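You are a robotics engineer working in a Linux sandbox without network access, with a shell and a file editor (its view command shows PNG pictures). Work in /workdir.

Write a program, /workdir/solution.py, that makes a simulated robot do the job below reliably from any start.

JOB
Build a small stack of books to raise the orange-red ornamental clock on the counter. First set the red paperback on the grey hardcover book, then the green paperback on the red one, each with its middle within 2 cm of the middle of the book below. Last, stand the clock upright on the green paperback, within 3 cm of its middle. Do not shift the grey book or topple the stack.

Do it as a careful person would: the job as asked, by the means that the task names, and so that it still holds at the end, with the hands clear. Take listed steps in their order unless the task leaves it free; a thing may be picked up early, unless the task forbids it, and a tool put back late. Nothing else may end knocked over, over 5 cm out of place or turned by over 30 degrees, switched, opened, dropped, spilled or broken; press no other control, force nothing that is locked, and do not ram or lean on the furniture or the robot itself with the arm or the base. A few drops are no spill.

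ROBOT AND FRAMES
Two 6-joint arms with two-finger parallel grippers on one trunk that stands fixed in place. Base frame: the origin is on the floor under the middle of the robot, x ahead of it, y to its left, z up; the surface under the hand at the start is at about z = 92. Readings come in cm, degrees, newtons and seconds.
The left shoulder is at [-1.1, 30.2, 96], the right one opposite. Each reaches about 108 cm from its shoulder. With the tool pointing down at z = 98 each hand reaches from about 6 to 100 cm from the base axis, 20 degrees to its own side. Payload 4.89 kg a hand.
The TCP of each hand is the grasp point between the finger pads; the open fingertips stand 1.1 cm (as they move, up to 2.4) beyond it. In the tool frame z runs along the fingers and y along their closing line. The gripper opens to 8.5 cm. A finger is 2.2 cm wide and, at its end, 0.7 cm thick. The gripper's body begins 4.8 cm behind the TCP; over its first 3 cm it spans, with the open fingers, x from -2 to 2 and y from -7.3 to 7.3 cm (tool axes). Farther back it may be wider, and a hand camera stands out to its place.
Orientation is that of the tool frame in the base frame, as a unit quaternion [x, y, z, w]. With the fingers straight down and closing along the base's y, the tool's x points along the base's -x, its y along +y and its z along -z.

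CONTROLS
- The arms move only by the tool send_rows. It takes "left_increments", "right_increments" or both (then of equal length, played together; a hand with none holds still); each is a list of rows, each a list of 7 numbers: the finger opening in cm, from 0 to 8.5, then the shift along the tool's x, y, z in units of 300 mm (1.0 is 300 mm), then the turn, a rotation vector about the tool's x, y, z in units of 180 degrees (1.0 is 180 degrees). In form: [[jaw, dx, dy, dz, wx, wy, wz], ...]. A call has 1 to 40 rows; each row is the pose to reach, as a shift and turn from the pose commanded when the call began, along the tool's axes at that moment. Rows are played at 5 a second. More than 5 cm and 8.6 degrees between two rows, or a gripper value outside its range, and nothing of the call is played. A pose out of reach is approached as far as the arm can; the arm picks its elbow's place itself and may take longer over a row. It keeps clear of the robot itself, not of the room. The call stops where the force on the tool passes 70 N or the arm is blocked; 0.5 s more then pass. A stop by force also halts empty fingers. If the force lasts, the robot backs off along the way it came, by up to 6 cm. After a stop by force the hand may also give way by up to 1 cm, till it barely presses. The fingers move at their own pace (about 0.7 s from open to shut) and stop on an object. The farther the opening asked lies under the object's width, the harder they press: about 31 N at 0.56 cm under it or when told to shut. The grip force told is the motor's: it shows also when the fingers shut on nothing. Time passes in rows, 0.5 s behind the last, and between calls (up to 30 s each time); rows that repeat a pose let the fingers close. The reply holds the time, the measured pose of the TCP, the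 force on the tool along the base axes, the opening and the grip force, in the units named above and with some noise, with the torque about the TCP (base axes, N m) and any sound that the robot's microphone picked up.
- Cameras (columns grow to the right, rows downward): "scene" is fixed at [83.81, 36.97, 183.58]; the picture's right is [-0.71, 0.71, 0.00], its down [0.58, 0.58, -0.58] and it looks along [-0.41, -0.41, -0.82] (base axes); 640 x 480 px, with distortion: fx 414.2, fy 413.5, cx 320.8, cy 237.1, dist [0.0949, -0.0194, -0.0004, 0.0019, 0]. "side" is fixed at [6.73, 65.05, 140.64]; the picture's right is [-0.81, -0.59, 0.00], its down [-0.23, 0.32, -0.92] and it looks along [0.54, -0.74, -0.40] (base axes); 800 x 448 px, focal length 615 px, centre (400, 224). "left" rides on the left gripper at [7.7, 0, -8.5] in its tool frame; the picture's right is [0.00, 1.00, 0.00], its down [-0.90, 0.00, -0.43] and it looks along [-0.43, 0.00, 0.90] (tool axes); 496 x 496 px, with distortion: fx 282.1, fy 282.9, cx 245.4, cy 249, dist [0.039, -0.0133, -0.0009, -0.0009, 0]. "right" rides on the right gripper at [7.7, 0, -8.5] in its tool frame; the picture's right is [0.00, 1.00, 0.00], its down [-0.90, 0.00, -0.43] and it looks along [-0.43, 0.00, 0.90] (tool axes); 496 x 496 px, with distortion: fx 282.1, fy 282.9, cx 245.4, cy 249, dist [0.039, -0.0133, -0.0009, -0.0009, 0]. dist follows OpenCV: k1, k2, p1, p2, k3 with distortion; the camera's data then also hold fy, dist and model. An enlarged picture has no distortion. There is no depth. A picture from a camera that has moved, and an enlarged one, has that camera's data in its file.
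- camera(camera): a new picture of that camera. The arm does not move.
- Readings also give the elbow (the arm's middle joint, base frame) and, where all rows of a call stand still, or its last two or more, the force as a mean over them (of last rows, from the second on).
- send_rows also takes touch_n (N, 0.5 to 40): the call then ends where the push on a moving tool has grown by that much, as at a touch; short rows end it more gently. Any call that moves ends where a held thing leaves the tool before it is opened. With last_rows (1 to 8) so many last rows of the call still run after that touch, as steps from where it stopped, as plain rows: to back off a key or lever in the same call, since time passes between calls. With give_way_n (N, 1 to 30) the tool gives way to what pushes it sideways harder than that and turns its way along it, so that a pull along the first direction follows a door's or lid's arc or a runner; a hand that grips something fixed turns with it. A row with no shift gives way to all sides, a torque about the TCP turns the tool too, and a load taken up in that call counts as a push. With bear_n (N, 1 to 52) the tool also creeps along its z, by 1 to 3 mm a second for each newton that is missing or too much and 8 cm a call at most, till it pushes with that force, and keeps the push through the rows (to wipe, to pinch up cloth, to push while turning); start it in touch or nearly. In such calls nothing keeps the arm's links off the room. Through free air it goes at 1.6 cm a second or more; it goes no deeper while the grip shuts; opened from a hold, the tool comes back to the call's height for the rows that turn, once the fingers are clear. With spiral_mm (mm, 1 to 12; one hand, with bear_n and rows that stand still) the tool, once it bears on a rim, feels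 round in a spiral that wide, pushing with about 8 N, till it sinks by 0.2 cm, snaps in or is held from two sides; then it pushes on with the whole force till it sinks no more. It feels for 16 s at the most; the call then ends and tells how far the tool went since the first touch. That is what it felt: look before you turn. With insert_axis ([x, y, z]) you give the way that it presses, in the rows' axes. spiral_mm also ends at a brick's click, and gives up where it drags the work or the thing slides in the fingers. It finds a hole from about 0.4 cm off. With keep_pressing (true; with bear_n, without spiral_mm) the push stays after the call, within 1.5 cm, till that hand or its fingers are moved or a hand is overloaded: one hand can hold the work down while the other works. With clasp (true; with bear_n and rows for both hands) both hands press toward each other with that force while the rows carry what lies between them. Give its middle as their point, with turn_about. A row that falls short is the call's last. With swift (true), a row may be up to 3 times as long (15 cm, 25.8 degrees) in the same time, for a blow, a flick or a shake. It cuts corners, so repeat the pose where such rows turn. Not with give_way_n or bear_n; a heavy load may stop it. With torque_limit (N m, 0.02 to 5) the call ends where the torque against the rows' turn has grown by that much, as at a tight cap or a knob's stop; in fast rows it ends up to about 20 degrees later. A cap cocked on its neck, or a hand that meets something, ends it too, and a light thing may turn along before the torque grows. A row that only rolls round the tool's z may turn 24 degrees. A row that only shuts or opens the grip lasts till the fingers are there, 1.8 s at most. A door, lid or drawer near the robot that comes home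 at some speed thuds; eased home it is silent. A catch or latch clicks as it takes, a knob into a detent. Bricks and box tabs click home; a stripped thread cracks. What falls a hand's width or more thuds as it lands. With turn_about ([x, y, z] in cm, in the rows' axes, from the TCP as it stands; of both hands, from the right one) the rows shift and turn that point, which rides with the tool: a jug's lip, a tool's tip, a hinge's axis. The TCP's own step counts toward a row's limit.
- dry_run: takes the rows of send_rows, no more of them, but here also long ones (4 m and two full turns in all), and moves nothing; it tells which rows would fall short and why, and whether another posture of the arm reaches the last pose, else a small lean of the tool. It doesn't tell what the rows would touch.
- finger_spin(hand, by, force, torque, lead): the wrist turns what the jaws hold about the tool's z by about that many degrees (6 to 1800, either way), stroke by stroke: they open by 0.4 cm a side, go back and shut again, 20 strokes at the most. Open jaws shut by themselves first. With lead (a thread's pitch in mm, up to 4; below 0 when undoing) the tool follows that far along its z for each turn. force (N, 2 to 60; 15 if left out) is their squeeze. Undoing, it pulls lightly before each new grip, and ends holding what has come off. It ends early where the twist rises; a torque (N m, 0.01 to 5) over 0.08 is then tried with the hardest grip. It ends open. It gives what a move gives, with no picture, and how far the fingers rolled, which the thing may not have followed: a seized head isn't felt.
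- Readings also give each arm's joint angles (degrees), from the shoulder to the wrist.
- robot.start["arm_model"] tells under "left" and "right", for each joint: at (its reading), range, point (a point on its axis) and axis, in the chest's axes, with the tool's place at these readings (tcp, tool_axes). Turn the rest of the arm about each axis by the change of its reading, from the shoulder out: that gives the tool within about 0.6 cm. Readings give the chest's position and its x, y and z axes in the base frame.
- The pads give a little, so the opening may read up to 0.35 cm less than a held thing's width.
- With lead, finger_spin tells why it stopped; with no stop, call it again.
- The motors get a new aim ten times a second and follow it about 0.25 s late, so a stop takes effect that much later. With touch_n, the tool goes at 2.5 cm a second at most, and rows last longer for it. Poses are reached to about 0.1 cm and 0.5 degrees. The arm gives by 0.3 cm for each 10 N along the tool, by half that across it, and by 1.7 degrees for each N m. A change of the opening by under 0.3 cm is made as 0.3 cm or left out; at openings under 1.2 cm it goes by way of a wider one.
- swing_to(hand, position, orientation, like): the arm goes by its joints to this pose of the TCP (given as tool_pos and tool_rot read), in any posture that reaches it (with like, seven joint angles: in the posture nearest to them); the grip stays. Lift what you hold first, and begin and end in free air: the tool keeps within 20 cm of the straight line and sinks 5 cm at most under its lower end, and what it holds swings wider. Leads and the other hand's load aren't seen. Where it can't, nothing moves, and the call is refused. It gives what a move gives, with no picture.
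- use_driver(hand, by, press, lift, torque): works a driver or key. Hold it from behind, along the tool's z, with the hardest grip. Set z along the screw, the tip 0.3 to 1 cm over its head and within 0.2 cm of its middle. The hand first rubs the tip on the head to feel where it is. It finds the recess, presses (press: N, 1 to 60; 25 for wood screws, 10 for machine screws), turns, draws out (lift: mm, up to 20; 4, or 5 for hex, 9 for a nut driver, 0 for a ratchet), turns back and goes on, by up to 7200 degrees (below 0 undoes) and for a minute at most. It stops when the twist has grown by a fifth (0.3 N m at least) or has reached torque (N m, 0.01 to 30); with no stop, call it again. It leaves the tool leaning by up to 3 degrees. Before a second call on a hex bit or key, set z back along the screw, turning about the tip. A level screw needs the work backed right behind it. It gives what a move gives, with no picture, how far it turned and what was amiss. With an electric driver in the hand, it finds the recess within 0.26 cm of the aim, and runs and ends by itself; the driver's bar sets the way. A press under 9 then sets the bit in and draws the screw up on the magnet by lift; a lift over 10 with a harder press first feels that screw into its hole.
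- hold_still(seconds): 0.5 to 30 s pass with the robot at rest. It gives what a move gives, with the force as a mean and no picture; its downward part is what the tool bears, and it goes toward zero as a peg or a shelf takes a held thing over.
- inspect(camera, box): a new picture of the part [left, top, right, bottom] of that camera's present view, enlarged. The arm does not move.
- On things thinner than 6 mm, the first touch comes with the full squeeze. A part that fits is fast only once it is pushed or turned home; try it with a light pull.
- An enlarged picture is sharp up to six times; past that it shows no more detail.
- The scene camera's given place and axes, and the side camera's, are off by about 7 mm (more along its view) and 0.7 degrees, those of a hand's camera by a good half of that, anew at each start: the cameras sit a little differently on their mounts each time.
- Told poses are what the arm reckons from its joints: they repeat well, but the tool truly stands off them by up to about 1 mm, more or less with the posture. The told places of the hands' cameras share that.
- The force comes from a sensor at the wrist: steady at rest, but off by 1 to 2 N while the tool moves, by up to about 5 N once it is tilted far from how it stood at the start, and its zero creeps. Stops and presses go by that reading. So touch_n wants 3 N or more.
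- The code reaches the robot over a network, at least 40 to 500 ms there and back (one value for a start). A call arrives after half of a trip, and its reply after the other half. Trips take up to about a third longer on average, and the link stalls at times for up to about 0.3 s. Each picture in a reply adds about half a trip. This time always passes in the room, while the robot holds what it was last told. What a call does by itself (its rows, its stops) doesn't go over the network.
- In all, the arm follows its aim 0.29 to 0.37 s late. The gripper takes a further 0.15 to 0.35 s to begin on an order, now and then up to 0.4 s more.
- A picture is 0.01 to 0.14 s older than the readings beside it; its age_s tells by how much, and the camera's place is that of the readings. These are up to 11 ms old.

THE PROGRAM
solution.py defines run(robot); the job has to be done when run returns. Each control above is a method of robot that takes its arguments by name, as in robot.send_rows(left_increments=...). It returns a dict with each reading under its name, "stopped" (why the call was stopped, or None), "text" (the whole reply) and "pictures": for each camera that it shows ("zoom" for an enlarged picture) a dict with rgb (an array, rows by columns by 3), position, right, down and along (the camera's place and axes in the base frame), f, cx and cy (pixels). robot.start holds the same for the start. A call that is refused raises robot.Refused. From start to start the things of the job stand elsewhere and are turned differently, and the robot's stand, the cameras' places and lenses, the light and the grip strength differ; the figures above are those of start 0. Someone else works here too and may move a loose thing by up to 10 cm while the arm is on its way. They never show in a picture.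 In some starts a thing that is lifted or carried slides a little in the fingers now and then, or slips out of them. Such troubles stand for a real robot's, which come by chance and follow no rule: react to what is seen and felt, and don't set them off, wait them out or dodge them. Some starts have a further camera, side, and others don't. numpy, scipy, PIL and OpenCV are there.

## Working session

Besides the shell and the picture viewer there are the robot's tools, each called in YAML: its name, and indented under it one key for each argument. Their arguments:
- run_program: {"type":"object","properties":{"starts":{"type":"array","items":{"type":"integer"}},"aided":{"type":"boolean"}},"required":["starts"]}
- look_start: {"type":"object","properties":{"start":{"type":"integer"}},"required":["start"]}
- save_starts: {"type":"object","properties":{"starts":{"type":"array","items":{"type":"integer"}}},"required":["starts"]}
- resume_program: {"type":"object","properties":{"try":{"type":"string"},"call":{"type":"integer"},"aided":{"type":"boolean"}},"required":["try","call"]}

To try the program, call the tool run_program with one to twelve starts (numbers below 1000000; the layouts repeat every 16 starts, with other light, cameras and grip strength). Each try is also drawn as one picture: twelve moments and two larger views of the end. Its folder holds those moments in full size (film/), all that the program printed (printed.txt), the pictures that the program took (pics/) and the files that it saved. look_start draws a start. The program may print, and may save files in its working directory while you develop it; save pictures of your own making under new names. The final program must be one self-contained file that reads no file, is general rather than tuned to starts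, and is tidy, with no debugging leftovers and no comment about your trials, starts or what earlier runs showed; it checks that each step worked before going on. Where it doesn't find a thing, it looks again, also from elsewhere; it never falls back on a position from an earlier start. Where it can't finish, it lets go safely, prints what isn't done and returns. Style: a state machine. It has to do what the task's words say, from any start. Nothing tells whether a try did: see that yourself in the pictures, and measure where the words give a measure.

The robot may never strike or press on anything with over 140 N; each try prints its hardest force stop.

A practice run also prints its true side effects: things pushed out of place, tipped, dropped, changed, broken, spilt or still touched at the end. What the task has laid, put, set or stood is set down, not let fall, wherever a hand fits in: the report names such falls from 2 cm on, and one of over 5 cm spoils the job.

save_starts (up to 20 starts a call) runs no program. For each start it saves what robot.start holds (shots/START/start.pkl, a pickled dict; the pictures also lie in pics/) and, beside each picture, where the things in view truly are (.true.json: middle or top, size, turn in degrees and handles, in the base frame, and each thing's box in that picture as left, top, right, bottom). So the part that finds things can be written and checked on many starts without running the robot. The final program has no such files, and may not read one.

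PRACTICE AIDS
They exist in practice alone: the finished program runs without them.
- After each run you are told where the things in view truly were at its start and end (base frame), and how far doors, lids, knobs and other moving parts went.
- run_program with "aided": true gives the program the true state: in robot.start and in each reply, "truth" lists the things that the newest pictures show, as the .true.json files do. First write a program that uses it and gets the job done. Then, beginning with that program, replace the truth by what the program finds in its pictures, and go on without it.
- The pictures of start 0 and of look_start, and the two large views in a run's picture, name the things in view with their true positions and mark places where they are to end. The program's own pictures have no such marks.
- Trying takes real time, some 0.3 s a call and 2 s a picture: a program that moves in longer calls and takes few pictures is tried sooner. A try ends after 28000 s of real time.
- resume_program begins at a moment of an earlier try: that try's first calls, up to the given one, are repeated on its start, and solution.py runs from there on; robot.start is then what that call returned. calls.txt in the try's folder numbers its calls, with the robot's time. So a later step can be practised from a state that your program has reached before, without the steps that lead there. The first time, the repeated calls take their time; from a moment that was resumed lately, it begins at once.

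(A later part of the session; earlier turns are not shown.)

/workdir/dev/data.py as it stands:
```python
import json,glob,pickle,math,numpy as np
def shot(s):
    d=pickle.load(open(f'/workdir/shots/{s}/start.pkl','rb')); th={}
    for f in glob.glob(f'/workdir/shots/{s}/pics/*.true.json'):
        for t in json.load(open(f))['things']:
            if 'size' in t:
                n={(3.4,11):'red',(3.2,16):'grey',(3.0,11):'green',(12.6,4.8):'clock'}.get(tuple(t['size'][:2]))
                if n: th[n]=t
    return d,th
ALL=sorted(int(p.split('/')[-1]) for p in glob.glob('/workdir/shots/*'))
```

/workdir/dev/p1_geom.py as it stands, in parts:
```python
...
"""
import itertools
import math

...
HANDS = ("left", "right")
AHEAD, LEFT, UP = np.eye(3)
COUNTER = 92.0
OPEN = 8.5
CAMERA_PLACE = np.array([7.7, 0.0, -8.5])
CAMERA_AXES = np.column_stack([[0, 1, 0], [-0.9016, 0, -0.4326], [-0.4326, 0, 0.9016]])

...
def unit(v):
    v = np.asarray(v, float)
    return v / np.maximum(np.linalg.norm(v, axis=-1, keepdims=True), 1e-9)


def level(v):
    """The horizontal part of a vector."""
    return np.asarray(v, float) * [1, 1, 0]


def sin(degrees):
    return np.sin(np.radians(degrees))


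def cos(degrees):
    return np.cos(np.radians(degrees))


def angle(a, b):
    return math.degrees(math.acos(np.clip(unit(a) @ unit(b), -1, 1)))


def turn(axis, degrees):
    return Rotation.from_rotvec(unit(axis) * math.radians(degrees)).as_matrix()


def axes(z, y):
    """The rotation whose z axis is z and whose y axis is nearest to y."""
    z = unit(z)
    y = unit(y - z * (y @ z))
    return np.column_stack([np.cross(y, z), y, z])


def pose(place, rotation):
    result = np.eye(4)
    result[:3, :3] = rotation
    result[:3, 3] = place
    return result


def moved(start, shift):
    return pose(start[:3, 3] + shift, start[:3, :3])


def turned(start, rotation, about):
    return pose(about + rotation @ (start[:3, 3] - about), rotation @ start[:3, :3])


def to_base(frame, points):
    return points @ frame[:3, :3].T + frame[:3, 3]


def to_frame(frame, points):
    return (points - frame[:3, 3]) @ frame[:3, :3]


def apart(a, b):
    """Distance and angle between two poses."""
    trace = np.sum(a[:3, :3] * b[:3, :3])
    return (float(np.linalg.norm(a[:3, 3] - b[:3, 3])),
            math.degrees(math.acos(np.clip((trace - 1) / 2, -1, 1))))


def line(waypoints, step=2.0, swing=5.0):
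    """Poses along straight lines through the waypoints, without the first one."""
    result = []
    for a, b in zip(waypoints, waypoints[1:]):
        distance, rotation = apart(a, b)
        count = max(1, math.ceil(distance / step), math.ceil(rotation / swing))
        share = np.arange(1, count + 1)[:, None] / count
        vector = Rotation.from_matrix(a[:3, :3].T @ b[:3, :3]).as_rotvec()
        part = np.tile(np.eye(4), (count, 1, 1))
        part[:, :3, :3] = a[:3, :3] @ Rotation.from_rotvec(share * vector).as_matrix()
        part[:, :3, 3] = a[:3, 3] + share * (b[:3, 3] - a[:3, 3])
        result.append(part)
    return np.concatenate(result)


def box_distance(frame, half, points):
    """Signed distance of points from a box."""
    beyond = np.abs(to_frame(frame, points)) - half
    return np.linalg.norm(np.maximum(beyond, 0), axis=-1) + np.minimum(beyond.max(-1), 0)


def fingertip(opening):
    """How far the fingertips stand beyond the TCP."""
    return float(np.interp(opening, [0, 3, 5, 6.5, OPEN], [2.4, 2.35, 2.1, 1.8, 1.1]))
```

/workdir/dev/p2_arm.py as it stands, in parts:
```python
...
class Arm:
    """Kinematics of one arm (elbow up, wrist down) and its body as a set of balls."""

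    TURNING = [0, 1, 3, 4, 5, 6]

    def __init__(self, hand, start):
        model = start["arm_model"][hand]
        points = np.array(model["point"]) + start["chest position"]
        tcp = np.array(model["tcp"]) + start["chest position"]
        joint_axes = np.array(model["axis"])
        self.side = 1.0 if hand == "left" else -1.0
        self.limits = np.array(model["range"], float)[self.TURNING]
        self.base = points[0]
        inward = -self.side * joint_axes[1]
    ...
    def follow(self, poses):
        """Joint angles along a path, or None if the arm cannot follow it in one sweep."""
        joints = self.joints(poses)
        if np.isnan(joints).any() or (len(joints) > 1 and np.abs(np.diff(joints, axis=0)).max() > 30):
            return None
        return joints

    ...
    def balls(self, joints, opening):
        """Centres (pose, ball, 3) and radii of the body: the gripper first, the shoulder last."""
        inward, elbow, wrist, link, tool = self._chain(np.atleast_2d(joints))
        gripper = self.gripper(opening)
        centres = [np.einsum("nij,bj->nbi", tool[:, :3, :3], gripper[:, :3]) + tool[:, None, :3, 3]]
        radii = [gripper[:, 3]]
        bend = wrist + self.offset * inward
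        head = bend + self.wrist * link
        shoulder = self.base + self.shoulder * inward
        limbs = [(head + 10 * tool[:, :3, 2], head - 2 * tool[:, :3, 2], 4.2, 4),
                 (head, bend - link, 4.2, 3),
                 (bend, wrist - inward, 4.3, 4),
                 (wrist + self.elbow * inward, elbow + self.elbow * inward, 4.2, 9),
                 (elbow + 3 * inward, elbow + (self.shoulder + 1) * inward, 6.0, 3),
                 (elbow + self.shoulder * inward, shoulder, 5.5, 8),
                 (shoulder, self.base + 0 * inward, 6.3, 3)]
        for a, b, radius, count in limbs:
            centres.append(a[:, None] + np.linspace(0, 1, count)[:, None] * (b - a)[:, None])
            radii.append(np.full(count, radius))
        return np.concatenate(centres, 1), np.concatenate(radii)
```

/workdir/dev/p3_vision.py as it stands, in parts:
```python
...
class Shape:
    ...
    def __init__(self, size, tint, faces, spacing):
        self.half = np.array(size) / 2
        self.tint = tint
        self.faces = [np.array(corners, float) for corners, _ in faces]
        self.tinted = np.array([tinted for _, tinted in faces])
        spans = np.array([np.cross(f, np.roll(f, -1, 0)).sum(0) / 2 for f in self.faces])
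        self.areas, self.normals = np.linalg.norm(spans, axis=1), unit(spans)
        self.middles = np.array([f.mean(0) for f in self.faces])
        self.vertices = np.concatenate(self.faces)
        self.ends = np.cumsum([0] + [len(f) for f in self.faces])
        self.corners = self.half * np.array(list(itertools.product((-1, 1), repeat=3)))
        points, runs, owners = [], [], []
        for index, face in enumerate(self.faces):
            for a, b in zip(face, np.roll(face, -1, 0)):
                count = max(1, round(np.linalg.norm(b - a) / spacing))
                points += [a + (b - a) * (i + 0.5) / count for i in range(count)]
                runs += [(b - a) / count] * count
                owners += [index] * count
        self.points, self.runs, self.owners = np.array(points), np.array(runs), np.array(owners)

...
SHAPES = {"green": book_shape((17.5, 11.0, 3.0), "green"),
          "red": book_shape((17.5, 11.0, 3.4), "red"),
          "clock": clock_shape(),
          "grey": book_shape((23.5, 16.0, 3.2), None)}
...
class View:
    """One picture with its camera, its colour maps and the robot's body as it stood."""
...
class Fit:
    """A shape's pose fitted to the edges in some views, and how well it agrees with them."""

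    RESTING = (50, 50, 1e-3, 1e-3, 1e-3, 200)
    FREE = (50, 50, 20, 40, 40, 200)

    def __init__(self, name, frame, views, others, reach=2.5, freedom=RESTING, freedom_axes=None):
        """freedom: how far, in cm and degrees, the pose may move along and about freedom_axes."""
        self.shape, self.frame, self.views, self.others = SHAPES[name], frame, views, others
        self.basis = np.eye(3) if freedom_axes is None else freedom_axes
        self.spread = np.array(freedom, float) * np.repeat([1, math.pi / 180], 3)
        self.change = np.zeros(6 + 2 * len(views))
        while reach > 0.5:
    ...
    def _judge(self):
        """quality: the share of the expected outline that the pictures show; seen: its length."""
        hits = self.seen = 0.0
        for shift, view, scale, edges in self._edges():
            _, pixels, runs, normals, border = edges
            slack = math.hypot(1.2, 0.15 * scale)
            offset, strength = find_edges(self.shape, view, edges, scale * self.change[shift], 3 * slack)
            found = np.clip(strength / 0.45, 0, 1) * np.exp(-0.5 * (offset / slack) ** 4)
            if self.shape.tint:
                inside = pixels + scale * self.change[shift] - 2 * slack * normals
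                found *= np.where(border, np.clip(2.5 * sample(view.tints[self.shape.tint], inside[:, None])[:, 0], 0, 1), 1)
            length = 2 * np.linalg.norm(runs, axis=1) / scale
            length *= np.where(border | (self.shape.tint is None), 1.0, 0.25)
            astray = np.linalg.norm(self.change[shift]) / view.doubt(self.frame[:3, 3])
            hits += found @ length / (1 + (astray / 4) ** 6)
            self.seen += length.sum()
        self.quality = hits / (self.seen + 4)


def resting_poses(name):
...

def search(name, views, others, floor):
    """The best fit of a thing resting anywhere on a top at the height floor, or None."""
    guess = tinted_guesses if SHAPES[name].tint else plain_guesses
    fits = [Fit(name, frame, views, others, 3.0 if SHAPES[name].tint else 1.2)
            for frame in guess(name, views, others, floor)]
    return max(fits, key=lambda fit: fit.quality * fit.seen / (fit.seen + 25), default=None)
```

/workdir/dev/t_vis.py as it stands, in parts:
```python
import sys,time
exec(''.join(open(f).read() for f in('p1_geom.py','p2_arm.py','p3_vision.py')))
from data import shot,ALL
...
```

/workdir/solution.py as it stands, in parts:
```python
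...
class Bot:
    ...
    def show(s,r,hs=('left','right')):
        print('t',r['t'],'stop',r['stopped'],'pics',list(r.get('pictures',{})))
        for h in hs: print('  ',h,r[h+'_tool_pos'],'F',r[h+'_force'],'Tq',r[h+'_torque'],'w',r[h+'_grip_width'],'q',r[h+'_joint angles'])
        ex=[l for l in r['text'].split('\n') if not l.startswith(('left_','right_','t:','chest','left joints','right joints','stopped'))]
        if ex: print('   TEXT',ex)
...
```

View /workdir/start0/pics/000_scene.png

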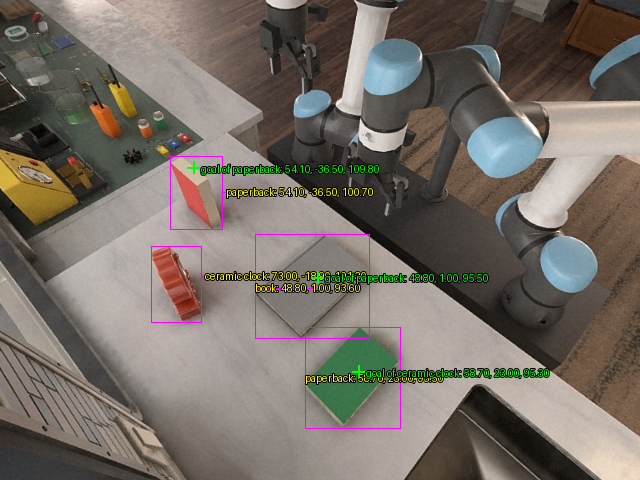

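```bash
cd /workdir/dev; cat e1.py e2.py e3.py; python3 - <<'E'
from data import *
for s in range(16):
    d,th=shot(s)
    print(s,{k:(v['centre'],v['yaw']) for k,v in th.items()}, d['left_tool_pos'],d['right_tool_pos'])
d,th=shot(0); print(th['green']); print([k for k in d]); print(d['text'])
E
```

```text
def run(robot):
    b=Bot(robot)
    g=b.truth['green']; c=np.array(g['centre']); yaw=math.radians(g['yaw'])
    u=np.array([math.cos(yaw),math.sin(yaw),0]); u*=np.sign(u[0]); v=np.cross(UP,u)
    t=math.radians(30)
    def side(sg,c,d,h):
        z=-UP*math.cos(t)-sg*v*math.sin(t)
        x=sg*v*math.cos(t)-UP*math.sin(t)
        R=frame(z,np.cross(z,x))
        corner=c+sg*v*(5.5+d)+UP*h
        return pose(corner-R@np.array([-1.1,0,1.1]),R)
    L=side(1,c,2,12); Rr=side(-1,c,2,12)
    print(robot.dry_run(left_increments=b.rows('left',[L],[8.5]))['text'])
    b.go({'left':L})
    print(robot.dry_run(right_increments=b.rows('right',[Rr],[8.5]))['text'])
    b.go({'right':Rr})
    b.upd(robot.camera(camera='scene'));b.tr('green');c=np.array(b.truth['green']['centre'])
    b.go({'left':side(1,c,2,2),'right':side(-1,c,2,2)})
    b.go({'left':side(1,c,2,-1.5)},step=0.2,touch_n=4)
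    b.go({'left':side(1,c,1,0.1)})
    b.go({'right':side(-1,c,2,-1.5)},step=0.2,touch_n=4)
    b.go({'right':side(-1,c,1,0.1)})
    for cam in('scene','side','left','right'): b.upd(robot.camera(camera=cam))
    b.tr('green')
    b.go({'left':side(1,c,0.2,0.1),'right':side(-1,c,0.2,0.1)},step=0.3)
    b.go({'left':b.T('left'),'right':b.T('right')},hold=10,bear_n=15,clasp=True)
    b.tr('green')
    def sh(d): 
        o={}
        for h in('left','right'):
            T=b.T(h); T[:3,3]+=d; o[h]=T
        return o
    b.go(sh(UP*6),step=1,hold=2,bear_n=15,clasp=True)
    for cam in('scene','side','left','right'): b.upd(robot.camera(camera=cam))
    b.tr('green')
    G=np.array(b.truth['grey']['centre'])
    d=G-np.array(b.truth['green']['centre']); d[2]=0
    b.go(sh(d),step=1.5,hold=2,bear_n=15,clasp=True)
    for cam in('scene','side','left','right'): b.upd(robot.camera(camera=cam))
    b.tr('green')
    b.go(sh(-UP*3.2),step=0.2,bear_n=15,clasp=True,touch_n=5)
    b.upd(robot.camera(camera='scene'));b.tr('green','grey')
    o=sh(0); o['left'][:3,3]+=v*2; o['right'][:3,3]-=v*2
    b.go(o,step=0.5)
    b.go(sh(UP*15))
    b.upd(robot.camera(camera='scene'));b.tr('green','grey')
def run(robot):
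    b=Bot(robot)
    def sh(d): 
        o={}
        for h in('left','right'):
            T=b.T(h); T[:3,3]+=d; o[h]=T
        return o
    b.show(robot.start)
    d=np.array([-10,-22,0.])
    for i in range(4):
        b.go(sh(d/4),step=0.5,hold=2,bear_n=25,clasp=True)
        b.upd(robot.camera(camera='scene'));b.tr('green')
def run(robot):
    b=Bot(robot)
    c=np.array(b.truth['clock']['centre'])
    def tryto(h,T,**k):
        t=robot.dry_run(**{h+'_increments':b.rows(h,[T],[8.5])})['text']; print(t)
        if t.startswith('every'): b.go({h:T},**k); return True
    b.go({'left':pose([35,35,130],b.T('left')[:3,:3])})
    for eye,tg in (([58,-20,125],c+[8,0,0]),([62,-18,112],c+[2,0,-5]),([72,-5,125],c+[2,0,-6]),([72,-48,125],c+[2,0,-6]),([74,-26,135],c+[-6,0,-9])):
        eye=np.array(eye,float); a=tg-eye
        if tryto('right',cam_pose(eye,tg,np.cross(UP,a))):
            b.upd(robot.camera(camera='right')); b.upd(robot.camera(camera='side'))
    b.go({'right':pose([60,-10,112],frame(-UP,[1,0,0]))})
    for j in (8.5,6.5,4.5,3.0,0):
        b.go({'right':b.T('right')},jaw={'right':j},hold=3)
        robot.camera(camera='side'); robot.camera(camera='scene'); robot.camera(camera='right')
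0 {'red': ([54.1, -36.5, 100.7], 0.0), 'grey': ([48.8, 1.0, 93.6], -180.0), 'green': ([58.7, 23.0, 93.5], 178.0), 'clock': ([73.0, -18.9, 101.3], -108.0)} [38.12, 7.15, 122.12] [32.93, -20.51, 132.61]
1 {'red': ([48.5, -34.2, 100.7], 0.0), 'grey': ([48.7, -4.0, 93.6], -180.0), 'green': ([58.7, 18.0, 93.5], 178.0), 'clock': ([79.5, -21.6, 101.3], -108.0)} [37.56, 9.68, 127.69] [38.2, -28.21, 134.97]
2 {'red': ([56.2, -29.5, 100.7], 0.0), 'grey': ([48.8, -4.0, 93.6], -180.0), 'green': ([58.7, 18.0, 93.5], 178.0), 'clock': ([65.1, -24.6, 101.3], -108.0)} [38.1, 7.19, 125.09] [32.24, -21.61, 133.14]
3 {'red': ([55.6, -37.9, 100.7], 0.0), 'grey': ([48.8, -4.0, 93.6], -180.0), 'green': ([58.7, 18.0, 93.5], 178.0), 'clock': ([86.2, -14.2, 101.3], -108.0)} [38.08, 7.47, 129.68] [32.26, -21.64, 134.57]
4 {'red': ([44.8, -20.0, 100.7], 0.0), 'grey': ([63.8, 6.0, 93.6], -180.0), 'green': ([73.7, 28.0, 93.5], 178.0), 'clock': ([92.2, -30.4, 101.3], -108.0)} [34.58, 17.57, 131.39] [43.7, -18.53, 126.24]
5 {'red': ([41.5, -36.6, 100.7], 0.0), 'grey': ([48.8, 1.0, 93.6], -180.0), 'green': ([58.7, 23.0, 93.5], 178.0), 'clock': ([89.5, -26.2, 101.3], -108.0)} [38.2, 6.85, 125.53] [49.47, -26.36, 124.7]
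6 {'red': ([62.2, -104.3, 86.4], 142.0), 'grey': ([48.7, -4.0, 93.6], -180.0), 'green': ([58.7, 18.0, 93.5], 178.0), 'clock': ([74.6, -40.8, 101.3], -108.0)} [38.72, -2.81, 122.37] [40.85, -43.76, 122.48]
7 {'red': ([37.2, -39.0, 100.7], 0.0), 'grey': ([48.8, -4.0, 93.6], -180.0), 'green': ([58.7, 18.0, 93.5], 178.0), 'clock': ([59.2, -28.6, 101.3], -108.0)} [38.68, 3.21, 124.77] [43.35, -35.49, 129.41]
8 {'red': ([36.8, -40.4, 100.7], 0.0), 'grey': ([48.8, 1.0, 93.6], -180.0), 'green': ([58.7, 23.0, 93.5], 178.0), 'clock': ([82.7, -24.2, 101.3], -108.0)} [45.65, 12.72, 122.06] [37.56, -28.99, 131.05]
9 {'red': ([45.1, -37.2, 100.7], 0.0), 'grey': ([48.8, 6.0, 93.6], -180.0), 'green': ([58.7, 28.0, 93.5], 178.0), 'clock': ([70.9, -27.6, 101.3], -108.0)} [36.65, 12.95, 125.25] [41.93, -22.03, 125.36]
10 {'red': ([56.5, -34.1, 100.7], 0.0), 'grey': ([48.7, 1.0, 93.6], -180.0), 'green': ([58.7, 23.0, 93.5], 178.0), 'clock': ([76.6, -37.7, 101.3], -108.0)} [45.67, 12.84, 122.13] [47.64, -29.53, 126.58]
11 {'red': ([41.6, -41.2, 100.7], 0.0), 'grey': ([53.8, 1.0, 93.6], -180.0), 'green': ([63.7, 23.0, 93.5], 178.0), 'clock': ([73.2, -21.8, 101.3], -108.0)} [45.32, 13.91, 122.09] [49.3, -26.74, 122.17]
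12 {'red': ([47.0, -34.5, 100.7], 0.0), 'grey': ([48.8, 6.0, 93.6], -180.0), 'green': ([58.7, 28.0, 93.5], 178.0), 'clock': ([78.9, -14.2, 101.3], -108.0)} [43.77, 18.35, 124.67] [49.31, -26.7, 124.52]
13 {'red': ([44.0, -28.9, 100.7], 0.0), 'grey': ([48.8, 1.0, 93.6], -180.0), 'green': ([58.7, 23.0, 93.5], 178.0), 'clock': ([66.9, -14.0, 101.3], -108.0)} [45.28, 13.98, 122.13] [35.06, -16.75, 133.14]
14 {'red': ([58.5, -31.2, 100.7], 0.0), 'grey': ([53.8, -4.0, 93.6], -180.0), 'green': ([63.7, 18.0, 93.5], 178.0), 'clock': ([74.2, -12.1, 101.3], -108.0)} [45.87, 12.16, 122.11] [32.55, -21.09, 130.91]
15 {'red': ([51.1, -31.4, 100.7], 0.0), 'grey': ([48.8, 1.0, 93.6], -180.0), 'green': ([58.7, 23.0, 93.5], 178.0), 'clock': ([80.9, -22.8, 101.3], -108.0)} [36.57, 12.94, 127.08] [42.5, -21.11, 127.89]
{'name': 'paperback', 'centre': [58.7, 23.0, 93.5], 'size': [3.0, 11.0, 17.5], 'yaw': 178.0, 'tilt': 90, 'foot_top_z': [92.0, 95.0], 'box': [303, 256, 397, 358]}
['stopped', 'text', 't', 'left_tool_pos', 'left_tool_rot', 'left_force', 'left_torque', 'left_grip_width', 'left_grip_force', 'left_joint angles', 'left_elbow', 'right_tool_pos', 'right_tool_rot', 'right_force', 'right_torque', 'right_grip_width', 'right_grip_force', 'right_joint angles', 'right_elbow', 'chest position', 'chest axes', 'pictures', 'arm_model']
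t: 0.0
left_tool_pos: [38.12, 7.15, 122.12]
left_tool_rot: [0.0, 1.0, 0.0, 0.0]
left_force: [0.0, 0.0, 0.0]
left_torque: [0.0, 0.0, 0.0]
left_grip_width: 8.51
left_grip_force: 0.0
left_joint angles: [30.9, -4.0, 0.0, 82.3, 78.4, 90.0, 30.9]
left_elbow: [3.09, 42.89, 138.4]
right_tool_pos: [32.93, -20.51, 132.61]
right_tool_rot: [0.0, 1.0, 0.0, 0.0]
right_force: [0.0, 0.0, 0.0]
right_torque: [0.0, 0.0, 0.0]
right_grip_width: 8.51
right_grip_force: 0.0
right_joint angles: [15.7, -16.3, 0.0, 75.6, 59.3, 90.0, 15.7]
right_elbow: [-5.7, -44.58, 136.79]
chest position: [-0.01, 0.02, 96.01]
chest axes: [[1.0, 0.0, 0.0], [0.0, 1.0, 0.0], [0.0, 0.0, 1.0]]
```

```bash
cd /workdir/runs; cat 004_start1/printed.txt | cut -c1-260 | head -80; cat 006_start5/printed.txt | cut -c1-260 | head -60
```

```text
every row is in reach
t 4.0 stop None pics []
   left [58.96, 27.03, 105.92] F [-0.7, 0.6, 0.5] Tq [-0.03, -0.09, 0.07] w 8.51 q [-11.5, 5.3, 0.0, 99.7, 97.3, 60.6, -105.7]
every row is in reach
t 8.3 stop None pics []
   right [58.33, 9.04, 105.93] F [-0.5, 0.0, -0.3] Tq [0.01, -0.06, -0.02] w 8.51 q [25.0, 22.4, 0.0, 83.6, 120.5, 63.7, -59.7]
   truth green ([58.7, 18.0, 93.5], 178.0, 90, [92.0, 95.0])
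t 10.3 stop None pics []
   left [59.0, 26.92, 95.83] F [-0.4, 1.2, 0.1] Tq [-0.13, -0.05, 0.06] w 8.51 q [-11.3, 11.0, 0.0, 109.0, 111.9, 60.9, -105.4]
   right [58.45, 9.07, 95.9] F [-0.1, -0.7, -0.2] Tq [0.09, 0.01, 0.02] w 8.51 q [25.0, 27.7, 0.0, 91.7, 134.2, 63.6, -59.6]
t 14.2 stop stopped in row 15 (left hand): the force on the tool changed by as much as was asked; the commanded pose now lies on the row's line, as far along as the tool got pics []
   left [58.99, 27.01, 93.5] F [-1.4, 0.6, 1.4] Tq [-0.01, -0.18, 0.12] w 8.51 q [-11.4, 12.6, 0.0, 110.9, 115.6, 60.9, -105.4]
t 15.4 stop None pics []
   left [59.01, 25.99, 94.03] F [-0.2, 1.2, 0.5] Tq [-0.1, -0.01, 0.03] w 8.51 q [-10.2, 12.2, 0.0, 110.9, 116.5, 61.0, -104.0]
t 19.2 stop stopped in row 15 (right hand): the force on the tool changed by as much as was asked; the commanded pose now lies on the row's line, as far along as the tool got pics []
   right [58.43, 9.04, 93.42] F [0.2, -0.6, 1.3] Tq [0.03, 0.02, 0.03] w 8.51 q [25.0, 29.4, 0.0, 93.2, 137.3, 63.6, -59.6]
t 20.4 stop None pics []
   right [58.37, 9.97, 93.99] F [-0.2, -0.4, -0.2] Tq [0.05, 0.0, 0.0] w 8.51 q [25.7, 29.7, 0.0, 91.9, 136.6, 63.8, -58.8]
   truth green ([58.7, 18.0, 93.5], 178.0, 90, [92.0, 95.0])
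t 23.8 stop None pics []
   left [58.97, 25.23, 93.98] F [-1.1, 1.1, -0.1] Tq [-0.13, -0.12, 0.1] w 8.51 q [-9.6, 12.3, 0.0, 110.8, 116.7, 60.5, -103.4]
   right [58.49, 10.81, 94.01] F [0.2, -0.3, -0.2] Tq [0.03, 0.03, 0.01] w 8.51 q [26.2, 30.5, 0.0, 90.6, 136.1, 63.6, -58.1]
t 27.0 stop None pics []
   left [59.03, 24.94, 94.04] F [-0.1, 13.4, 0.1] Tq [0.03, -0.16, 0.2] w 8.55 q [-9.1, 12.4, 0.0, 110.8, 117.2, 60.7, -102.6]
   right [58.49, 11.06, 94.01] F [-2.4, -15.0, -0.5] Tq [0.08, 0.04, 0.06] w 8.55 q [26.4, 30.7, 0.0, 90.2, 136.0, 63.6, -58.0]
   truth green ([58.8, 18.0, 93.5], -63.0, 90, [92.0, 95.0])
t 29.6 stop None pics []
   left [59.03, 24.92, 99.98] F [1.7, 15.5, -2.0] Tq [-0.06, -0.06, 0.14] w 8.55 q [-9.1, 8.3, 0.0, 105.9, 108.2, 60.7, -102.5]
   right [58.5, 11.03, 99.95] F [-2.7, -15.5, -2.1] Tq [0.07, -0.02, 0.07] w 8.55 q [26.4, 27.1, 0.0, 86.3, 128.3, 63.6, -58.1]
   truth green ([58.8, 18.0, 99.4], 82.0, 90, [97.9, 101.0])
t 36.2 stop None pics []
   left [48.64, -1.08, 100.1] F [-0.8, 1.3, 0.4] Tq [-0.13, -0.09, 0.08] w 8.51 q [21.0, 9.5, 0.0, 109.1, 129.5, 61.7, -68.3]
   right [48.48, -6.9, 99.96] F [-0.1, -0.7, 0.0] Tq [0.06, 0.02, 0.01] w 8.51 q [12.2, 2.5, 0.0, 116.5, 126.9, 60.5, -73.7]
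   truth green ([57.1, 13.3, 93.5], -84.0, 90, [92.0, 95.0])
t 40.2 stop stopped in row 7 (left hand): the force on the tool changed by as much as was asked (hand on the other arm); the commanded pose now lies on the row's line, as far along as the tool got pics []
   left [48.6, -2.52, 99.12] F [-0.3, 1.2, 1.5] Tq [-0.02, -0.03, 0.04] w 8.51 q [22.5, 11.4, 0.0, 108.7, 131.7, 61.9, -66.7]
   right [48.5, -5.39, 98.94] F [-1.1, -1.4, -0.7] Tq [0.02, -0.11, 0.0] w 8.51 q [14.0, 4.5, 0.0, 116.4, 129.7, 60.8, -71.7]
   truth green ([57.1, 13.3, 93.5], -84.0, 90, [92.0, 95.0])
   truth grey ([48.7, -4.0, 93.6], -180.0, 90, [92.0, 95.2])
t 42.6 stop None pics []
   left [48.7, -0.58, 99.16] F [-1.3, 0.4, 0.4] Tq [0.01, -0.15, 0.11] w 8.51 q [20.5, 9.8, 0.0, 110.3, 130.7, 61.5, -69.0]
   right [48.38, -7.38, 98.99] F [0.2, -0.3, -0.4] Tq [0.04, 0.08, 0.02] w 8.51 q [11.7, 2.8, 0.0, 117.8, 128.2, 60.4, -74.4]
t 44.6 stop None pics []
   left [48.66, -0.5, 114.1] F [-0.3, -0.2, 0.0] Tq [0.03, -0.03, 0.03] w 8.51 q [20.5, 3.0, 0.0, 94.7, 108.3, 61.6, -68.9]
   right [48.41, -7.34, 114.01] F [-0.4, -0.5, -0.5] Tq [0.07, -0.04, -0.02] w 8.51 q [11.7, -4.1, 0.0, 101.2, 104.8, 60.5, -74.3]
   truth green ([57.1, 13.3, 93.5], -84.0, 90, [92.0, 95.0])
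   truth grey ([48.7, -4.0, 93.6], -180.0, 90, [92.0, 95.2])
t 2.6 stop None pics []
   left [34.93, 34.97, 129.99] F [-0.2, 0.1, 0.2] Tq [-0.01, -0.03, -0.02] w 8.51 q [-13.2, -24.4, 0.0, 84.6, 60.4, 89.8, -13.2]
every row is in reach
t 4.9 stop None pics []
   right [68.99, -21.7, 122.17] F [-0.8, -0.4, 0.7] Tq [0.01, -0.08, 0.06] w 8.51 q [9.9, 7.1, 0.0, 84.5, 123.6, 100.1, 15.9]
every row is in reach
t 7.6 stop None pics []
   right [72.93, -21.12, 109.87] F [-0.4, -0.6, 1.4] Tq [0.06, 0.05, 0.07] w 8.51 q [12.0, 15.9, 0.0, 94.1, 144.1, 106.6, 22.3]
every row is in reach
t 10.5 stop None pics []
   right [78.73, -12.3, 119.39] F [-1.0, -0.6, 0.1] Tq [0.07, -0.16, 0.04] w 8.51 q [17.5, 41.6, 0.0, 28.8, 78.4, 106.7, 63.6]
every row is in reach
t 14.9 stop None pics []
   right [78.6, -40.57, 119.45] F [0.0, 0.5, 0.3] Tq [-0.1, 0.03, -0.01] w 8.51 q [-15.2, 24.3, 0.0, 56.8, 90.0, 73.0, -62.0]
right hand would fall short: row 1 (row 1: joint 3 at its end (1 is at the shoulder); short by 5.8 cm and 22.0 degrees; no clear posture reaches the last pose from here; it does with the tool turned by [-1.0, -30.0, 0.0] degrees about the base axes)
t 20.6 stop None pics []
   right [60.04, -10.0, 112.0] F [0.4, -0.6, 0.3] Tq [0.08, 0.07, 0.0] w 8.51 q [18.4, 16.8, 0.0, 73.8, 90.3, 90.1, 108.2]
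t 22.3 stop None pics []
   right [60.05, -10.01, 111.99] F [0.3, -0.4, 0.1] Tq [0.06, 0.07, 0.01] w 8.51 q [18.4, 16.8, 0.0, 73.9, 90.5, 90.2, 108.2]
t 25.3 stop None pics []
   right [60.05, -10.01, 111.99] F [0.5, -0.3, 0.2] Tq [0.06, 0.11, 0.01] w 6.52 q [18.4, 16.8, 0.0, 73.9, 90.5, 90.2, 108.2]
t 28.3 stop None pics []
   right [60.05, -10.01, 111.99] F [0.6, -0.6, 0.2] Tq [0.09, 0.11, 0.01] w 4.51 q [18.4, 16.8, 0.0, 73.9, 90.5, 90.2, 108.2]
t 31.3 stop None pics []
   right [60.05, -10.01, 111.99] F [0.4, -0.4, 0.3] Tq [0.05, 0.1, 0.02] w 3.0 q [18.4, 16.8, 0.0, 73.9, 90.5, 90.2, 108.3]
t 34.5 stop None pics []
   right [60.04, -10.01, 111.99] F [0.5, -0.5, 0.1] Tq [0.09, 0.11, 0.01] w 0.0 q [18.4, 16.8, 0.0, 73.9, 90.5, 90.2, 108.3]
```

```bash
cd /workdir/dev
python3 - <<'E'
from data import *
d,_=shot(0); print(d['arm_model']['left']['range'], d['arm_model']['right']['range']); print(d['pictures']['scene'].keys())
E
python3 - <<'E'
s=open('p3_vision.py').read()
a=s.index('def search(name')
s=s[:a].rstrip('\n')+'\n'
open('p3_vision.py','w').write(s)
E
cat > p4_scene.py <<'E'


# --------------------------------------------------------------------------------------- scene

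def slant(frame):
    """How far a thing is from resting squarely on one of its faces."""
    return math.degrees(math.acos(min(1.0, np.abs(frame[2, :3]).max())))


def squared(name, frame, floor):
    """The nearest pose in which a thing rests squarely on a top at the height floor."""
    index = np.abs(frame[2, :3]).argmax()
    upward = frame[:3, index] * np.sign(frame[2, index])
    rotation = turn(np.cross(upward, UP), angle(upward, UP)) @ frame[:3, :3]
    return pose(level(frame[:3, 3]) + (floor + SHAPES[name].half[index]) * UP, rotation)


def lies_flat(frame):
    return abs(frame[2, 2]) > cos(5)


class Scene:
    """Where the things are, as far as the pictures tell."""

    SURE, FOUND = 0.75, 0.52

    def __init__(self):
        self.frames = {}

    def others(self, name):
        return {other: frame for other, frame in self.frames.items() if other != name}

    def covers(self, upper, lower):
        """Whether one thing is, at least in part, over another."""
        points = to_base(self.frames[upper], 0.9 * SHAPES[upper].points)
        frame = self.frames[lower]
        sunk = level(points) + frame[2, 3] * UP
        return bool(np.any((box_distance(frame, SHAPES[lower].half, sunk) < 0)
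                           & (points[:, 2] > SHAPES[lower].top(frame) - 0.5))) and lies_flat(frame)

    def loads(self, name):
        return [other for other in self.others(name) if self.covers(other, name)]

    def offset(self, name, below):
        """How far a thing's middle is from that of the book it rests on; inf if it does not."""
        if name not in self.frames or below not in self.frames:
            return math.inf
        frame, under = self.frames[name], self.frames[below]
        right_way_up = frame[2, 0] > cos(5) if name == "clock" else lies_flat(frame)
        if not (right_way_up and lies_flat(under)
                and abs(SHAPES[name].bottom(frame) - SHAPES[below].top(under)) < 1):
            return math.inf
        return float(np.linalg.norm(level(frame[:3, 3] - under[:3, 3])))

    def update(self, views, held=None):
        """Confirm each thing where it was, and search for those that do not show there."""
        doubtful = {}
        for name in SHAPES:
            if name == held:
                continue
            if name not in self.frames:
                doubtful[name] = []
                continue
            fit = self._refit(name, self.frames[name], views)
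            covered = any(load != held for load in self.loads(name))
            if fit.seen < 20 or (covered and fit.quality < self.FOUND):
                continue
            if covered or fit.quality > self.SURE:
                self.frames[name] = fit.frame
            else:
                doubtful[name] = [fit]
        for name in doubtful:
            self.frames.pop(name, None)
        while doubtful:
            found = {name: self._search(name, views, fits, held) for name, fits in doubtful.items()}
            name = max(found, key=lambda name: found[name].merit if found[name] else 0)
            if not found[name] or found[name].quality < self.FOUND:
                break
            self.frames[name] = found[name].frame
            del doubtful[name]

    def _floors(self, name, held):
        return [COUNTER] + [SHAPES[other].top(frame) for other, frame in self.others(name).items()
                            if other not in (held, "clock") and name != "grey" and lies_flat(frame)]

    def _refit(self, name, frame, views):
        freedom = Fit.RESTING if slant(frame) < 1 else Fit.FREE
        return Fit(name, frame, views, self.others(name), 2.0, freedom)

    def _possible(self, name, frame):
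        """Whether a thing can be there: not inside another, and not in the air."""
        shape = SHAPES[name]
        points = to_base(frame, np.concatenate([shape.points, 0.6 * shape.points, 0.2 * shape.points]))
        gap = min((box_distance(other, SHAPES[key].half, points).min() for key, other in self.others(name).items()),
                  default=math.inf)
        return gap > -1.2 and (shape.bottom(frame) < COUNTER + 1.5 or gap < 1.5)

    def _search(self, name, views, fits, held):
        """The best fit of a thing that rests on the counter or on a book, or leans on one."""
        others, floors = self.others(name), self._floors(name, held)
        guess, reach = (tinted_guesses, 3.0) if SHAPES[name].tint else (plain_guesses, 1.2)
        fits = fits + [Fit(name, frame, views, others, reach)
                       for floor in floors for frame in guess(name, views, others, floor)]
        fits.sort(key=lambda fit: -fit.merit)
        best = next((fit for fit in fits if self._possible(name, fit.frame)), None)
        if name == "grey" or (best and best.quality > self.SURE):
            return best
        for start in fits[:4]:
            fit = Fit(name, start.frame, views, others, 3.0, Fit.FREE)
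            bottom, lead = SHAPES[name].bottom(fit.frame), 0.08
            if slant(fit.frame) < 6:
                floor = min(floors, key=lambda floor: abs(floor - bottom))
                fit, lead = Fit(name, squared(name, fit.frame, floor), views, others, 1.5), 0.0
            if self._possible(name, fit.frame) and (not best or fit.merit > best.merit + lead):
                best = fit
        return best
E
python3 - <<'E'
s=open('/workdir/dev/p3_vision.py').read()
s=s.replace("""        self.quality = hits / (self.seen + 4)
""","""        self.quality = hits / (self.seen + 4)
        self.merit = hits / (self.seen + 30)
""")
s=s.replace('''"""quality: the share of the expected outline that the pictures show; seen: its length."""''','''"""seen: the length of outline in view; quality and merit: how much of it the pictures bear out."""''')
open('/workdir/dev/p3_vision.py','w').write(s)
E
cat > p5_robot.py <<'E'


# --------------------------------------------------------------------------------------- robot

class Setback(Exception):
    """A step did not go as planned."""


class Body:
    """The robot: its newest readings, its moves and its pictures."""

    def __init__(self, robot):
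        self.robot, self.reading = robot, robot.start
        self.arms = {hand: Arm(hand, robot.start) for hand in HANDS}
        self.cameras = list(robot.start["pictures"])
        self.jaws = dict.fromkeys(HANDS, OPEN)

    def tool(self, hand):
        rotation = Rotation.from_quat(self.reading[f"{hand}_tool_rot"]).as_matrix()
        return pose(self.reading[f"{hand}_tool_pos"], rotation)

    def joints(self, hand):
        return np.array(self.reading[f"{hand}_joint angles"])[Arm.TURNING]

    def width(self, hand):
        return self.reading[f"{hand}_grip_width"]

    def force(self, hand):
        return np.array(self.reading[f"{hand}_force"])

    def balls(self, hand):
        centres, radii = self.arms[hand].balls(self.joints(hand), self.width(hand))
        gripper = to_base(self.tool(hand), Arm.gripper(self.width(hand))[:, :3])
        return np.concatenate([gripper, centres[0, len(gripper):]]), radii

    def views(self, pictures):
        balls = [np.concatenate(part) for part in zip(*map(self.balls, HANDS))]
        return [View(picture, camera in HANDS, balls) for camera, picture in pictures.items()]

    def look(self):
        pictures = {}
        for camera in self.cameras:
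            self.reading = self.robot.camera(camera=camera)
            pictures[camera] = self.reading["pictures"][camera]
        return self.views(pictures)

    def play(self, paths, **options):
        """Move the hands along paths of equal length; gives why they stopped early, or None."""
        for first in range(0, max(map(len, paths.values())), 40):
            rows = {}
            for hand, path in paths.items():
                steps = np.linalg.inv(self.tool(hand)) @ np.asarray(path[first:first + 40])
                rows[f"{hand}_increments"] = np.column_stack([
                    np.full(len(steps), self.jaws[hand]), steps[:, :3, 3] / 30,
                    Rotation.from_matrix(steps[:, :3, :3]).as_rotvec() / math.pi]).tolist()
            self.reading = self.robot.send_rows(**rows, **options)
            if self.reading["stopped"]:
                return self.reading["stopped"]
        return None

    def move(self, goals, step=2.0, **options):
        """Move the hands together along straight lines."""
        return self.play(lines({hand: self.tool(hand) for hand in goals}, goals, step), **options)

    def set_jaws(self, hand, opening):
        self.jaws[hand] = opening
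        self.play({hand: [self.tool(hand)] * 3})

    def shortfall(self, goals):
        return max(apart(self.tool(hand), goal)[0] for hand, goal in goals.items())


class Room:
    """Ways for the arms that keep clear of the counter, the things and each other."""

    def __init__(self, body, scene):
        self.body, self.scene = body, scene

    def gaps(self, paths, opening, taken=None, held=None, alone=False):
        """For each row of the paths, the least gap to the things and to the idle arm.

        It is -inf where a pose is out of reach or the arms would meet the counter or themselves.
        taken is the thing being handled, and held its poses while it is carried.
        """
        arms, things = self.body.arms, self.scene.others(taken)
        moving, fine = [], True
        for hand, path in paths.items():
            joints = arms[hand].joints(path)
            centres, radii = arms[hand].balls(np.nan_to_num(joints), opening)
            fine = (fine & ~np.isnan(joints[:, 0])
                    & ((centres[:, :Arm.UPPER, 2] - radii[:Arm.UPPER]).min(1) > COUNTER + 0.2)
                    & (ball_gaps((centres[:, :Arm.WRIST], radii[:Arm.WRIST]),
                                 (centres[:, Arm.FORE:], radii[Arm.FORE:])) > 1))
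            moving.append((centres, radii))
        if len(moving) == 2:
            fine &= ball_gaps(*moving) > 1.5
        gaps = [np.full(len(fine), 10.0)]
        if held is not None:
            points = np.einsum("nij,bj->nbi", held[:, :3, :3], SHAPES[taken].shell) + held[:, None, :3, 3]
            moving.append((points, np.zeros(points.shape[1])))
            gaps.append(points[..., 2].min(1) - COUNTER)
        for centres, radii in moving:
            gaps += [(box_distance(frame, SHAPES[name].half, centres) - radii).min(1) for name, frame in things.items()]
            for hand in HANDS:
                if hand not in paths and not alone:
                    idle, sizes = self.body.balls(hand)
                    gaps.append(ball_gaps((centres, radii), (idle[None], sizes)) - 1)
        return np.where(fine, np.min(gaps, 0), -math.inf)

    def strain(self, paths, opening, taken):
        """A cost for working along paths: tight gaps, awkward joints, reaching past the things."""
        joints = {hand: self.body.arms[hand].follow(path) for hand, path in paths.items()}
        if any(angles is None for angles in joints.values()):
            return math.inf
        gap = self.gaps(paths, opening, taken, alone=True).min()
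        if gap < 0.45:
            return math.inf
        farthest = max(to_base(frame, SHAPES[name].corners)[:, 0].max() for name, frame in self.scene.frames.items())
        cost = 12 * max(0.0, 2.5 - gap)
        for hand, angles in joints.items():
            centres, radii = self.body.arms[hand].balls(angles, opening)
            cost += 2 * max(0.0, (centres[..., 0] + radii).max() - farthest)
            cost += 0.6 * max(0.0, 35 - angles[:, 2].min()) + 0.4 * max(0.0, np.abs(angles[:, 4] - 90).max() - 45)
        return cost

    def free_way(self, hand, goal):
        """The cheapest safe path of an empty hand to a pose, or None."""
        arm, here = self.body.arms[hand], self.body.tool(hand)
        ends = np.array([self.body.joints(hand), arm.joints(goal)[0]])
        if np.isnan(ends).any():
            return None
        inward = [unit(level(arm.base - end[:3, 3])) for end in (here, goal)]
        best, way = math.inf, None
        for rise, pull in ((0, 0), (5, 0), (10, 0), (8, 10), (18, 0), (16, 16), (26, 12)):
            raised = [arm.joints(moved(end, rise * UP + pull * back))[0] for end, back in zip((here, goal), inward)]
            for stops in ([raised[:1], raised[1:], raised] if rise else [[]]):
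                joints = np.array([ends[0], *stops, ends[1]])
                if np.isnan(joints).any():
                    continue
                path = line(arm.poses(np.concatenate([np.linspace(a, b, 2 + int(np.abs(b - a).max() / 3.5))[1:]
                                                      for a, b in zip(joints, joints[1:])] + [ends[1:]])), 3.5, 7)
                gaps = self.gaps({hand: path}, OPEN)
                cost = len(path) + 3 * np.sum(np.maximum(4 - gaps, 0) ** 2)
                if gaps.min() > min(1.0, gaps[0] - 0.3) > -math.inf and cost < best:
                    best, way = cost, np.concatenate([path[:-1], [goal]])
            if way is not None and best <= len(way):
                break
        return way

    def carrying_way(self, name, grip, goal, alone=False):
        """Cost and poses of a low, clear path for a held thing; inf and None if there is none."""
        start = self.scene.frames[name]
        direct = line([start, goal], 1.5, 4)
        aside = unit(np.cross(UP, goal[:3, 3] - start[:3, 3]))
        rises, best, way = np.arange(0.0, 26.0), math.inf, None
        for detour in (0, 10, -10, 20, -20):
            middle = moved(direct[len(direct) // 2], detour * aside)
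            poses = np.concatenate([[start], line([start, middle, goal], 1.5, 4) if detour else direct])
            grid = np.tile(poses, (len(rises), 1, 1))
            grid[:, 2, 3] += np.repeat(rises, len(poses))
            gaps = self.gaps(grip.at(grid), grip.width, name, grid, alone).reshape(len(rises), -1)
            if not np.all(np.any(gaps > CARRY_GAP, 0)):
                continue
            index = np.arange(len(poses))
            needed = rises[np.argmax(gaps > CARRY_GAP, 0)]
            rise = np.max(needed - 1.5 * np.maximum(np.abs(index[:, None] - index) - 1, 0), 1)
            poses[:, 2, 3] += rise
            path = np.concatenate([[start], poses, [goal]])
            cost = len(path) + 2 * rise.max()
            if cost < best and all(self.body.arms[hand].follow(tools) is not None for hand, tools in grip.at(path).items()):
                best, way = cost, path
            if best < len(direct) + 20:
                break
        return best, way

    def lookout(self, hand, target, offset):
        """The handiest tool pose whose camera looks at a target from about that offset, or None."""
        poses = np.array([camera_pose(target + turn(UP, swing) @ offset, target, roll)
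                          for swing in (0, 20, -20) for roll in range(90, 271, 30)])
        joints = self.body.arms[hand].joints(poses)
        costs = (np.abs(joints - self.body.joints(hand)).max(1) + np.abs(joints[:, 4] - 90)
                 + np.repeat([0, 60, 60], len(poses) // 3))
        costs[self.gaps({hand: poses}, OPEN, alone=True) < 4] = math.inf
        return poses[costs.argmin()] if np.isfinite(costs).any() else None
E
cat > p6_grips.py <<'E'


# --------------------------------------------------------------------------------------- grips

class Grip:
    """How a thing is held; tools has the pose of each holding hand in the thing's frame."""

    def __init__(self, tools, across, width, opening, cost):
        self.tools, self.across, self.width, self.opening, self.cost = tools, across, width, opening, cost

    def at(self, frames):
        return {hand: frames @ tool for hand, tool in self.tools.items()}

    def thing(self, body):
        """Where the held thing is, going by the hands."""
        frames = np.array([body.tool(hand) @ np.linalg.inv(tool) for hand, tool in self.tools.items()])
        return pose(frames[:, :3, 3].mean(0), Rotation.from_matrix(frames[:, :3, :3]).mean().as_matrix())

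    def note(self, body, frame):
        """Take it that the held thing is at frame now."""
        self.tools = {hand: np.linalg.inv(frame) @ body.tool(hand) for hand in self.tools}


class Pinch(Grip):
    """One hand has the thing between its fingers."""

    STEP, SWING, ROWS = 1.5, 4.0, 40

    def ready(self, frame):
        return self.at(frame)

    def hover(self, frame):
        return {hand: moved(tool, -7.5 * tool[:3, 2]) for hand, tool in self.at(frame).items()}

    def close(self, body, frame):
        for hand in self.tools:
            body.set_jaws(hand, 0.0)
            self.note(body, moved(frame, frame[:3, :3] @ self.across * (to_frame(frame, body.tool(hand)[:3, 3]) @ self.across)))

    def holds(self, body):
        return all(abs(body.width(hand) - self.width) < 0.9 for hand in self.tools)

    def play(self, body, frames, **options):
        return body.play(self.at(frames), **options)

    def open(self, body):
        for hand in self.tools:
            body.set_jaws(hand, self.opening)


class Clasp(Grip):
    """Both hands press their fingertips on opposite edges; across points to the left hand."""

    STEP, SWING, ROWS = 0.5, 1.2, 16
    SQUEEZE, GIVE = 26.0, 0.019

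    def __init__(self, tools, across, cost):
        super().__init__(tools, across, OPEN, OPEN, cost)
        self.zero = dict.fromkeys(HANDS, np.zeros(3))

    def _spread(self, tools, frames, distance):
        result = {hand: np.array(poses) for hand, poses in tools.items()}
        for hand, sign in zip(HANDS, (1, -1)):
            result[hand][..., :3, 3] += sign * distance * frames[..., :3, :3] @ self.across
        return result

    def _squeeze(self, body):
        across = self.thing(body)[:3, :3] @ self.across
        left, right = (body.force(hand) - self.zero[hand] for hand in HANDS)
        return (left - right) @ across / 2

    def ready(self, frame):
        return self._spread(self.at(frame), frame, 1.2)

    def hover(self, frame):
        return {hand: moved(tool, 7 * UP) for hand, tool in self.ready(frame).items()}

    def close(self, body, frame):
        body.play({hand: [body.tool(hand)] * 3 for hand in HANDS})
        self.zero = {hand: body.force(hand) for hand in HANDS}
        body.move(self._spread({hand: body.tool(hand) for hand in HANDS}, frame, -1.4), 0.25)
        for _ in range(3):
            if self._squeeze(body) > self.SQUEEZE - 4:
                break
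            self.note(body, frame)
            self.play(body, np.array([frame] * 3))
        self.note(body, frame)

    def holds(self, body):
        return self._squeeze(body) > 8

    def play(self, body, frames, **options):
        slack = self.GIVE * (self.SQUEEZE - self._squeeze(body))
        return body.play(self._spread(self.at(frames), frames, -slack), **options)

    def open(self, body):
        body.move(self._spread({hand: body.tool(hand) for hand in HANDS}, self.thing(body), 1.6), 0.25)


def pinches(name, frame):
    """Grips by the thickness on the edge that is uppermost."""
    half = SHAPES[name].half
    depth = 3.0 if name == "clock" else 1.6
    for outward in (AHEAD, -AHEAD, LEFT, -LEFT):
        if frame[2, :3] @ outward < 0.6:
            continue
        place = outward * (np.abs(outward) @ half - depth)
        for hand, lean, flip in itertools.product(HANDS, (0, 12, -12, 24, -24, 36, -36, 48, -48), (1, -1)):
            tool = pose(place, axes(turn(UP, lean) @ -outward, flip * UP))
            yield Pinch({hand: tool}, UP, 2 * half[2], 7.5, abs(lean) * (0.4 if name == "clock" else 1.0))


def clasps(name, frame):
    """Two-handed grips on opposite edges of a book that lies or leans."""
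    half, upward = SHAPES[name].half, UP * np.sign(frame[2, 2])
    if name == "clock" or abs(frame[2, 2]) < 0.6:
        return
    for across, tilts in itertools.product((AHEAD, -AHEAD, LEFT, -LEFT), itertools.product((30, 20, 10, 40), repeat=2)):
        tools = {}
        for hand, outward, tilt in zip(HANDS, (across, -across), tilts):
            z = -upward * cos(tilt) - outward * sin(tilt)
            rotation = axes(z, np.cross(outward, z))
            corner = outward * (np.abs(across) @ half) + upward * (max(0.45 + 2.2 * sin(tilt), 1.3) - half[2])
            tools[hand] = pose(corner - rotation @ [1.1, 0, 1.1], rotation)
        yield Clasp(tools, across, 0.5 * sum(abs(tilt - 30) for tilt in tilts))


class Placing:
    """Setting a held thing down squarely at goal; landing is its pose as it touches down."""

    def __init__(self, name, grip, goal):
        self.name, self.grip, self.goal = name, grip, goal
        self.landing = goal

    def tool_paths(self):
        return lines(self.grip.at(self.goal), self.grip.hover(self.goal))

    def release(self, body):
        self.grip.open(body)
        return body.move(self.grip.hover(self.grip.thing(body)) if isinstance(self.grip, Pinch)
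                         else {hand: moved(body.tool(hand), 7 * UP) for hand in HANDS}, 1.5)


class Laying(Placing):
    """Laying down a pinched book: its far edge lands first, then the near one rides the lower finger down."""

    SLOPE, OPENING = 35.0, 6.0

    def __init__(self, name, grip, goal):
        super().__init__(name, grip, goal)
        (self.hand, tool), half = next(iter(grip.tools.items())), SHAPES[name].half
        index = np.abs(tool[:2, 2]).argmax()
        self.length = 2 * half[index]
        self.ahead = goal[:3, index] * np.sign(tool[index, 2])
        self.hinge = goal[:3, 3] + self.ahead * half[index] - half[2] * UP
        self.axis = np.cross(UP, self.ahead)
        self.landing = turned(goal, turn(self.axis, self.SLOPE), self.hinge)

    def _lowering(self, start):
        """Tool poses that take the near edge down, the finger drawing out from under it in time."""
        def slope(degrees):
            return self.ahead * cos(degrees) - UP * sin(degrees)

        rise = turn(self.axis, -90) @ slope(self.SLOPE)
        under = start[:3, 3] + fingertip(self.OPENING) * start[:3, 2] - self.OPENING / 2 * rise
        inside = (under - self.hinge) @ slope(self.SLOPE) + self.length
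        poses = [start]
        for height in np.linspace(self.length * sin(self.SLOPE - 8), 0.85, 12):
            edge = self.hinge - self.length * slope(math.degrees(math.asin(height / self.length)))
            tilt = self.SLOPE + min(len(poses), 5)
            tip = edge + min(inside, height - 0.85) * slope(tilt) + ((under - self.hinge) @ self.axis) * self.axis
            poses.append(turned(moved(start, tip - under), turn(self.axis, tilt - self.SLOPE), tip))
        clear = moved(poses[-1], -2 * slope(self.SLOPE + 5))
        return poses + [clear], moved(clear, 7 * UP - 2 * self.ahead)

    def tool_paths(self):
        poses, away = self._lowering(self.grip.at(self.landing)[self.hand])
        return {self.hand: np.array(poses + [away])}

    def release(self, body):
        start = body.tool(self.hand)
        body.set_jaws(self.hand, self.OPENING)
        poses, away = self._lowering(start)
        return (body.play({self.hand: line(poses, 0.4)}, touch_n=12)
                or body.move({self.hand: away}, 1.5))


def placing(name, grip, goal):
    return (Laying if isinstance(grip, Pinch) and lies_flat(goal) else Placing)(name, grip, goal)


def goal_pose(name, under, top, spin, flip):
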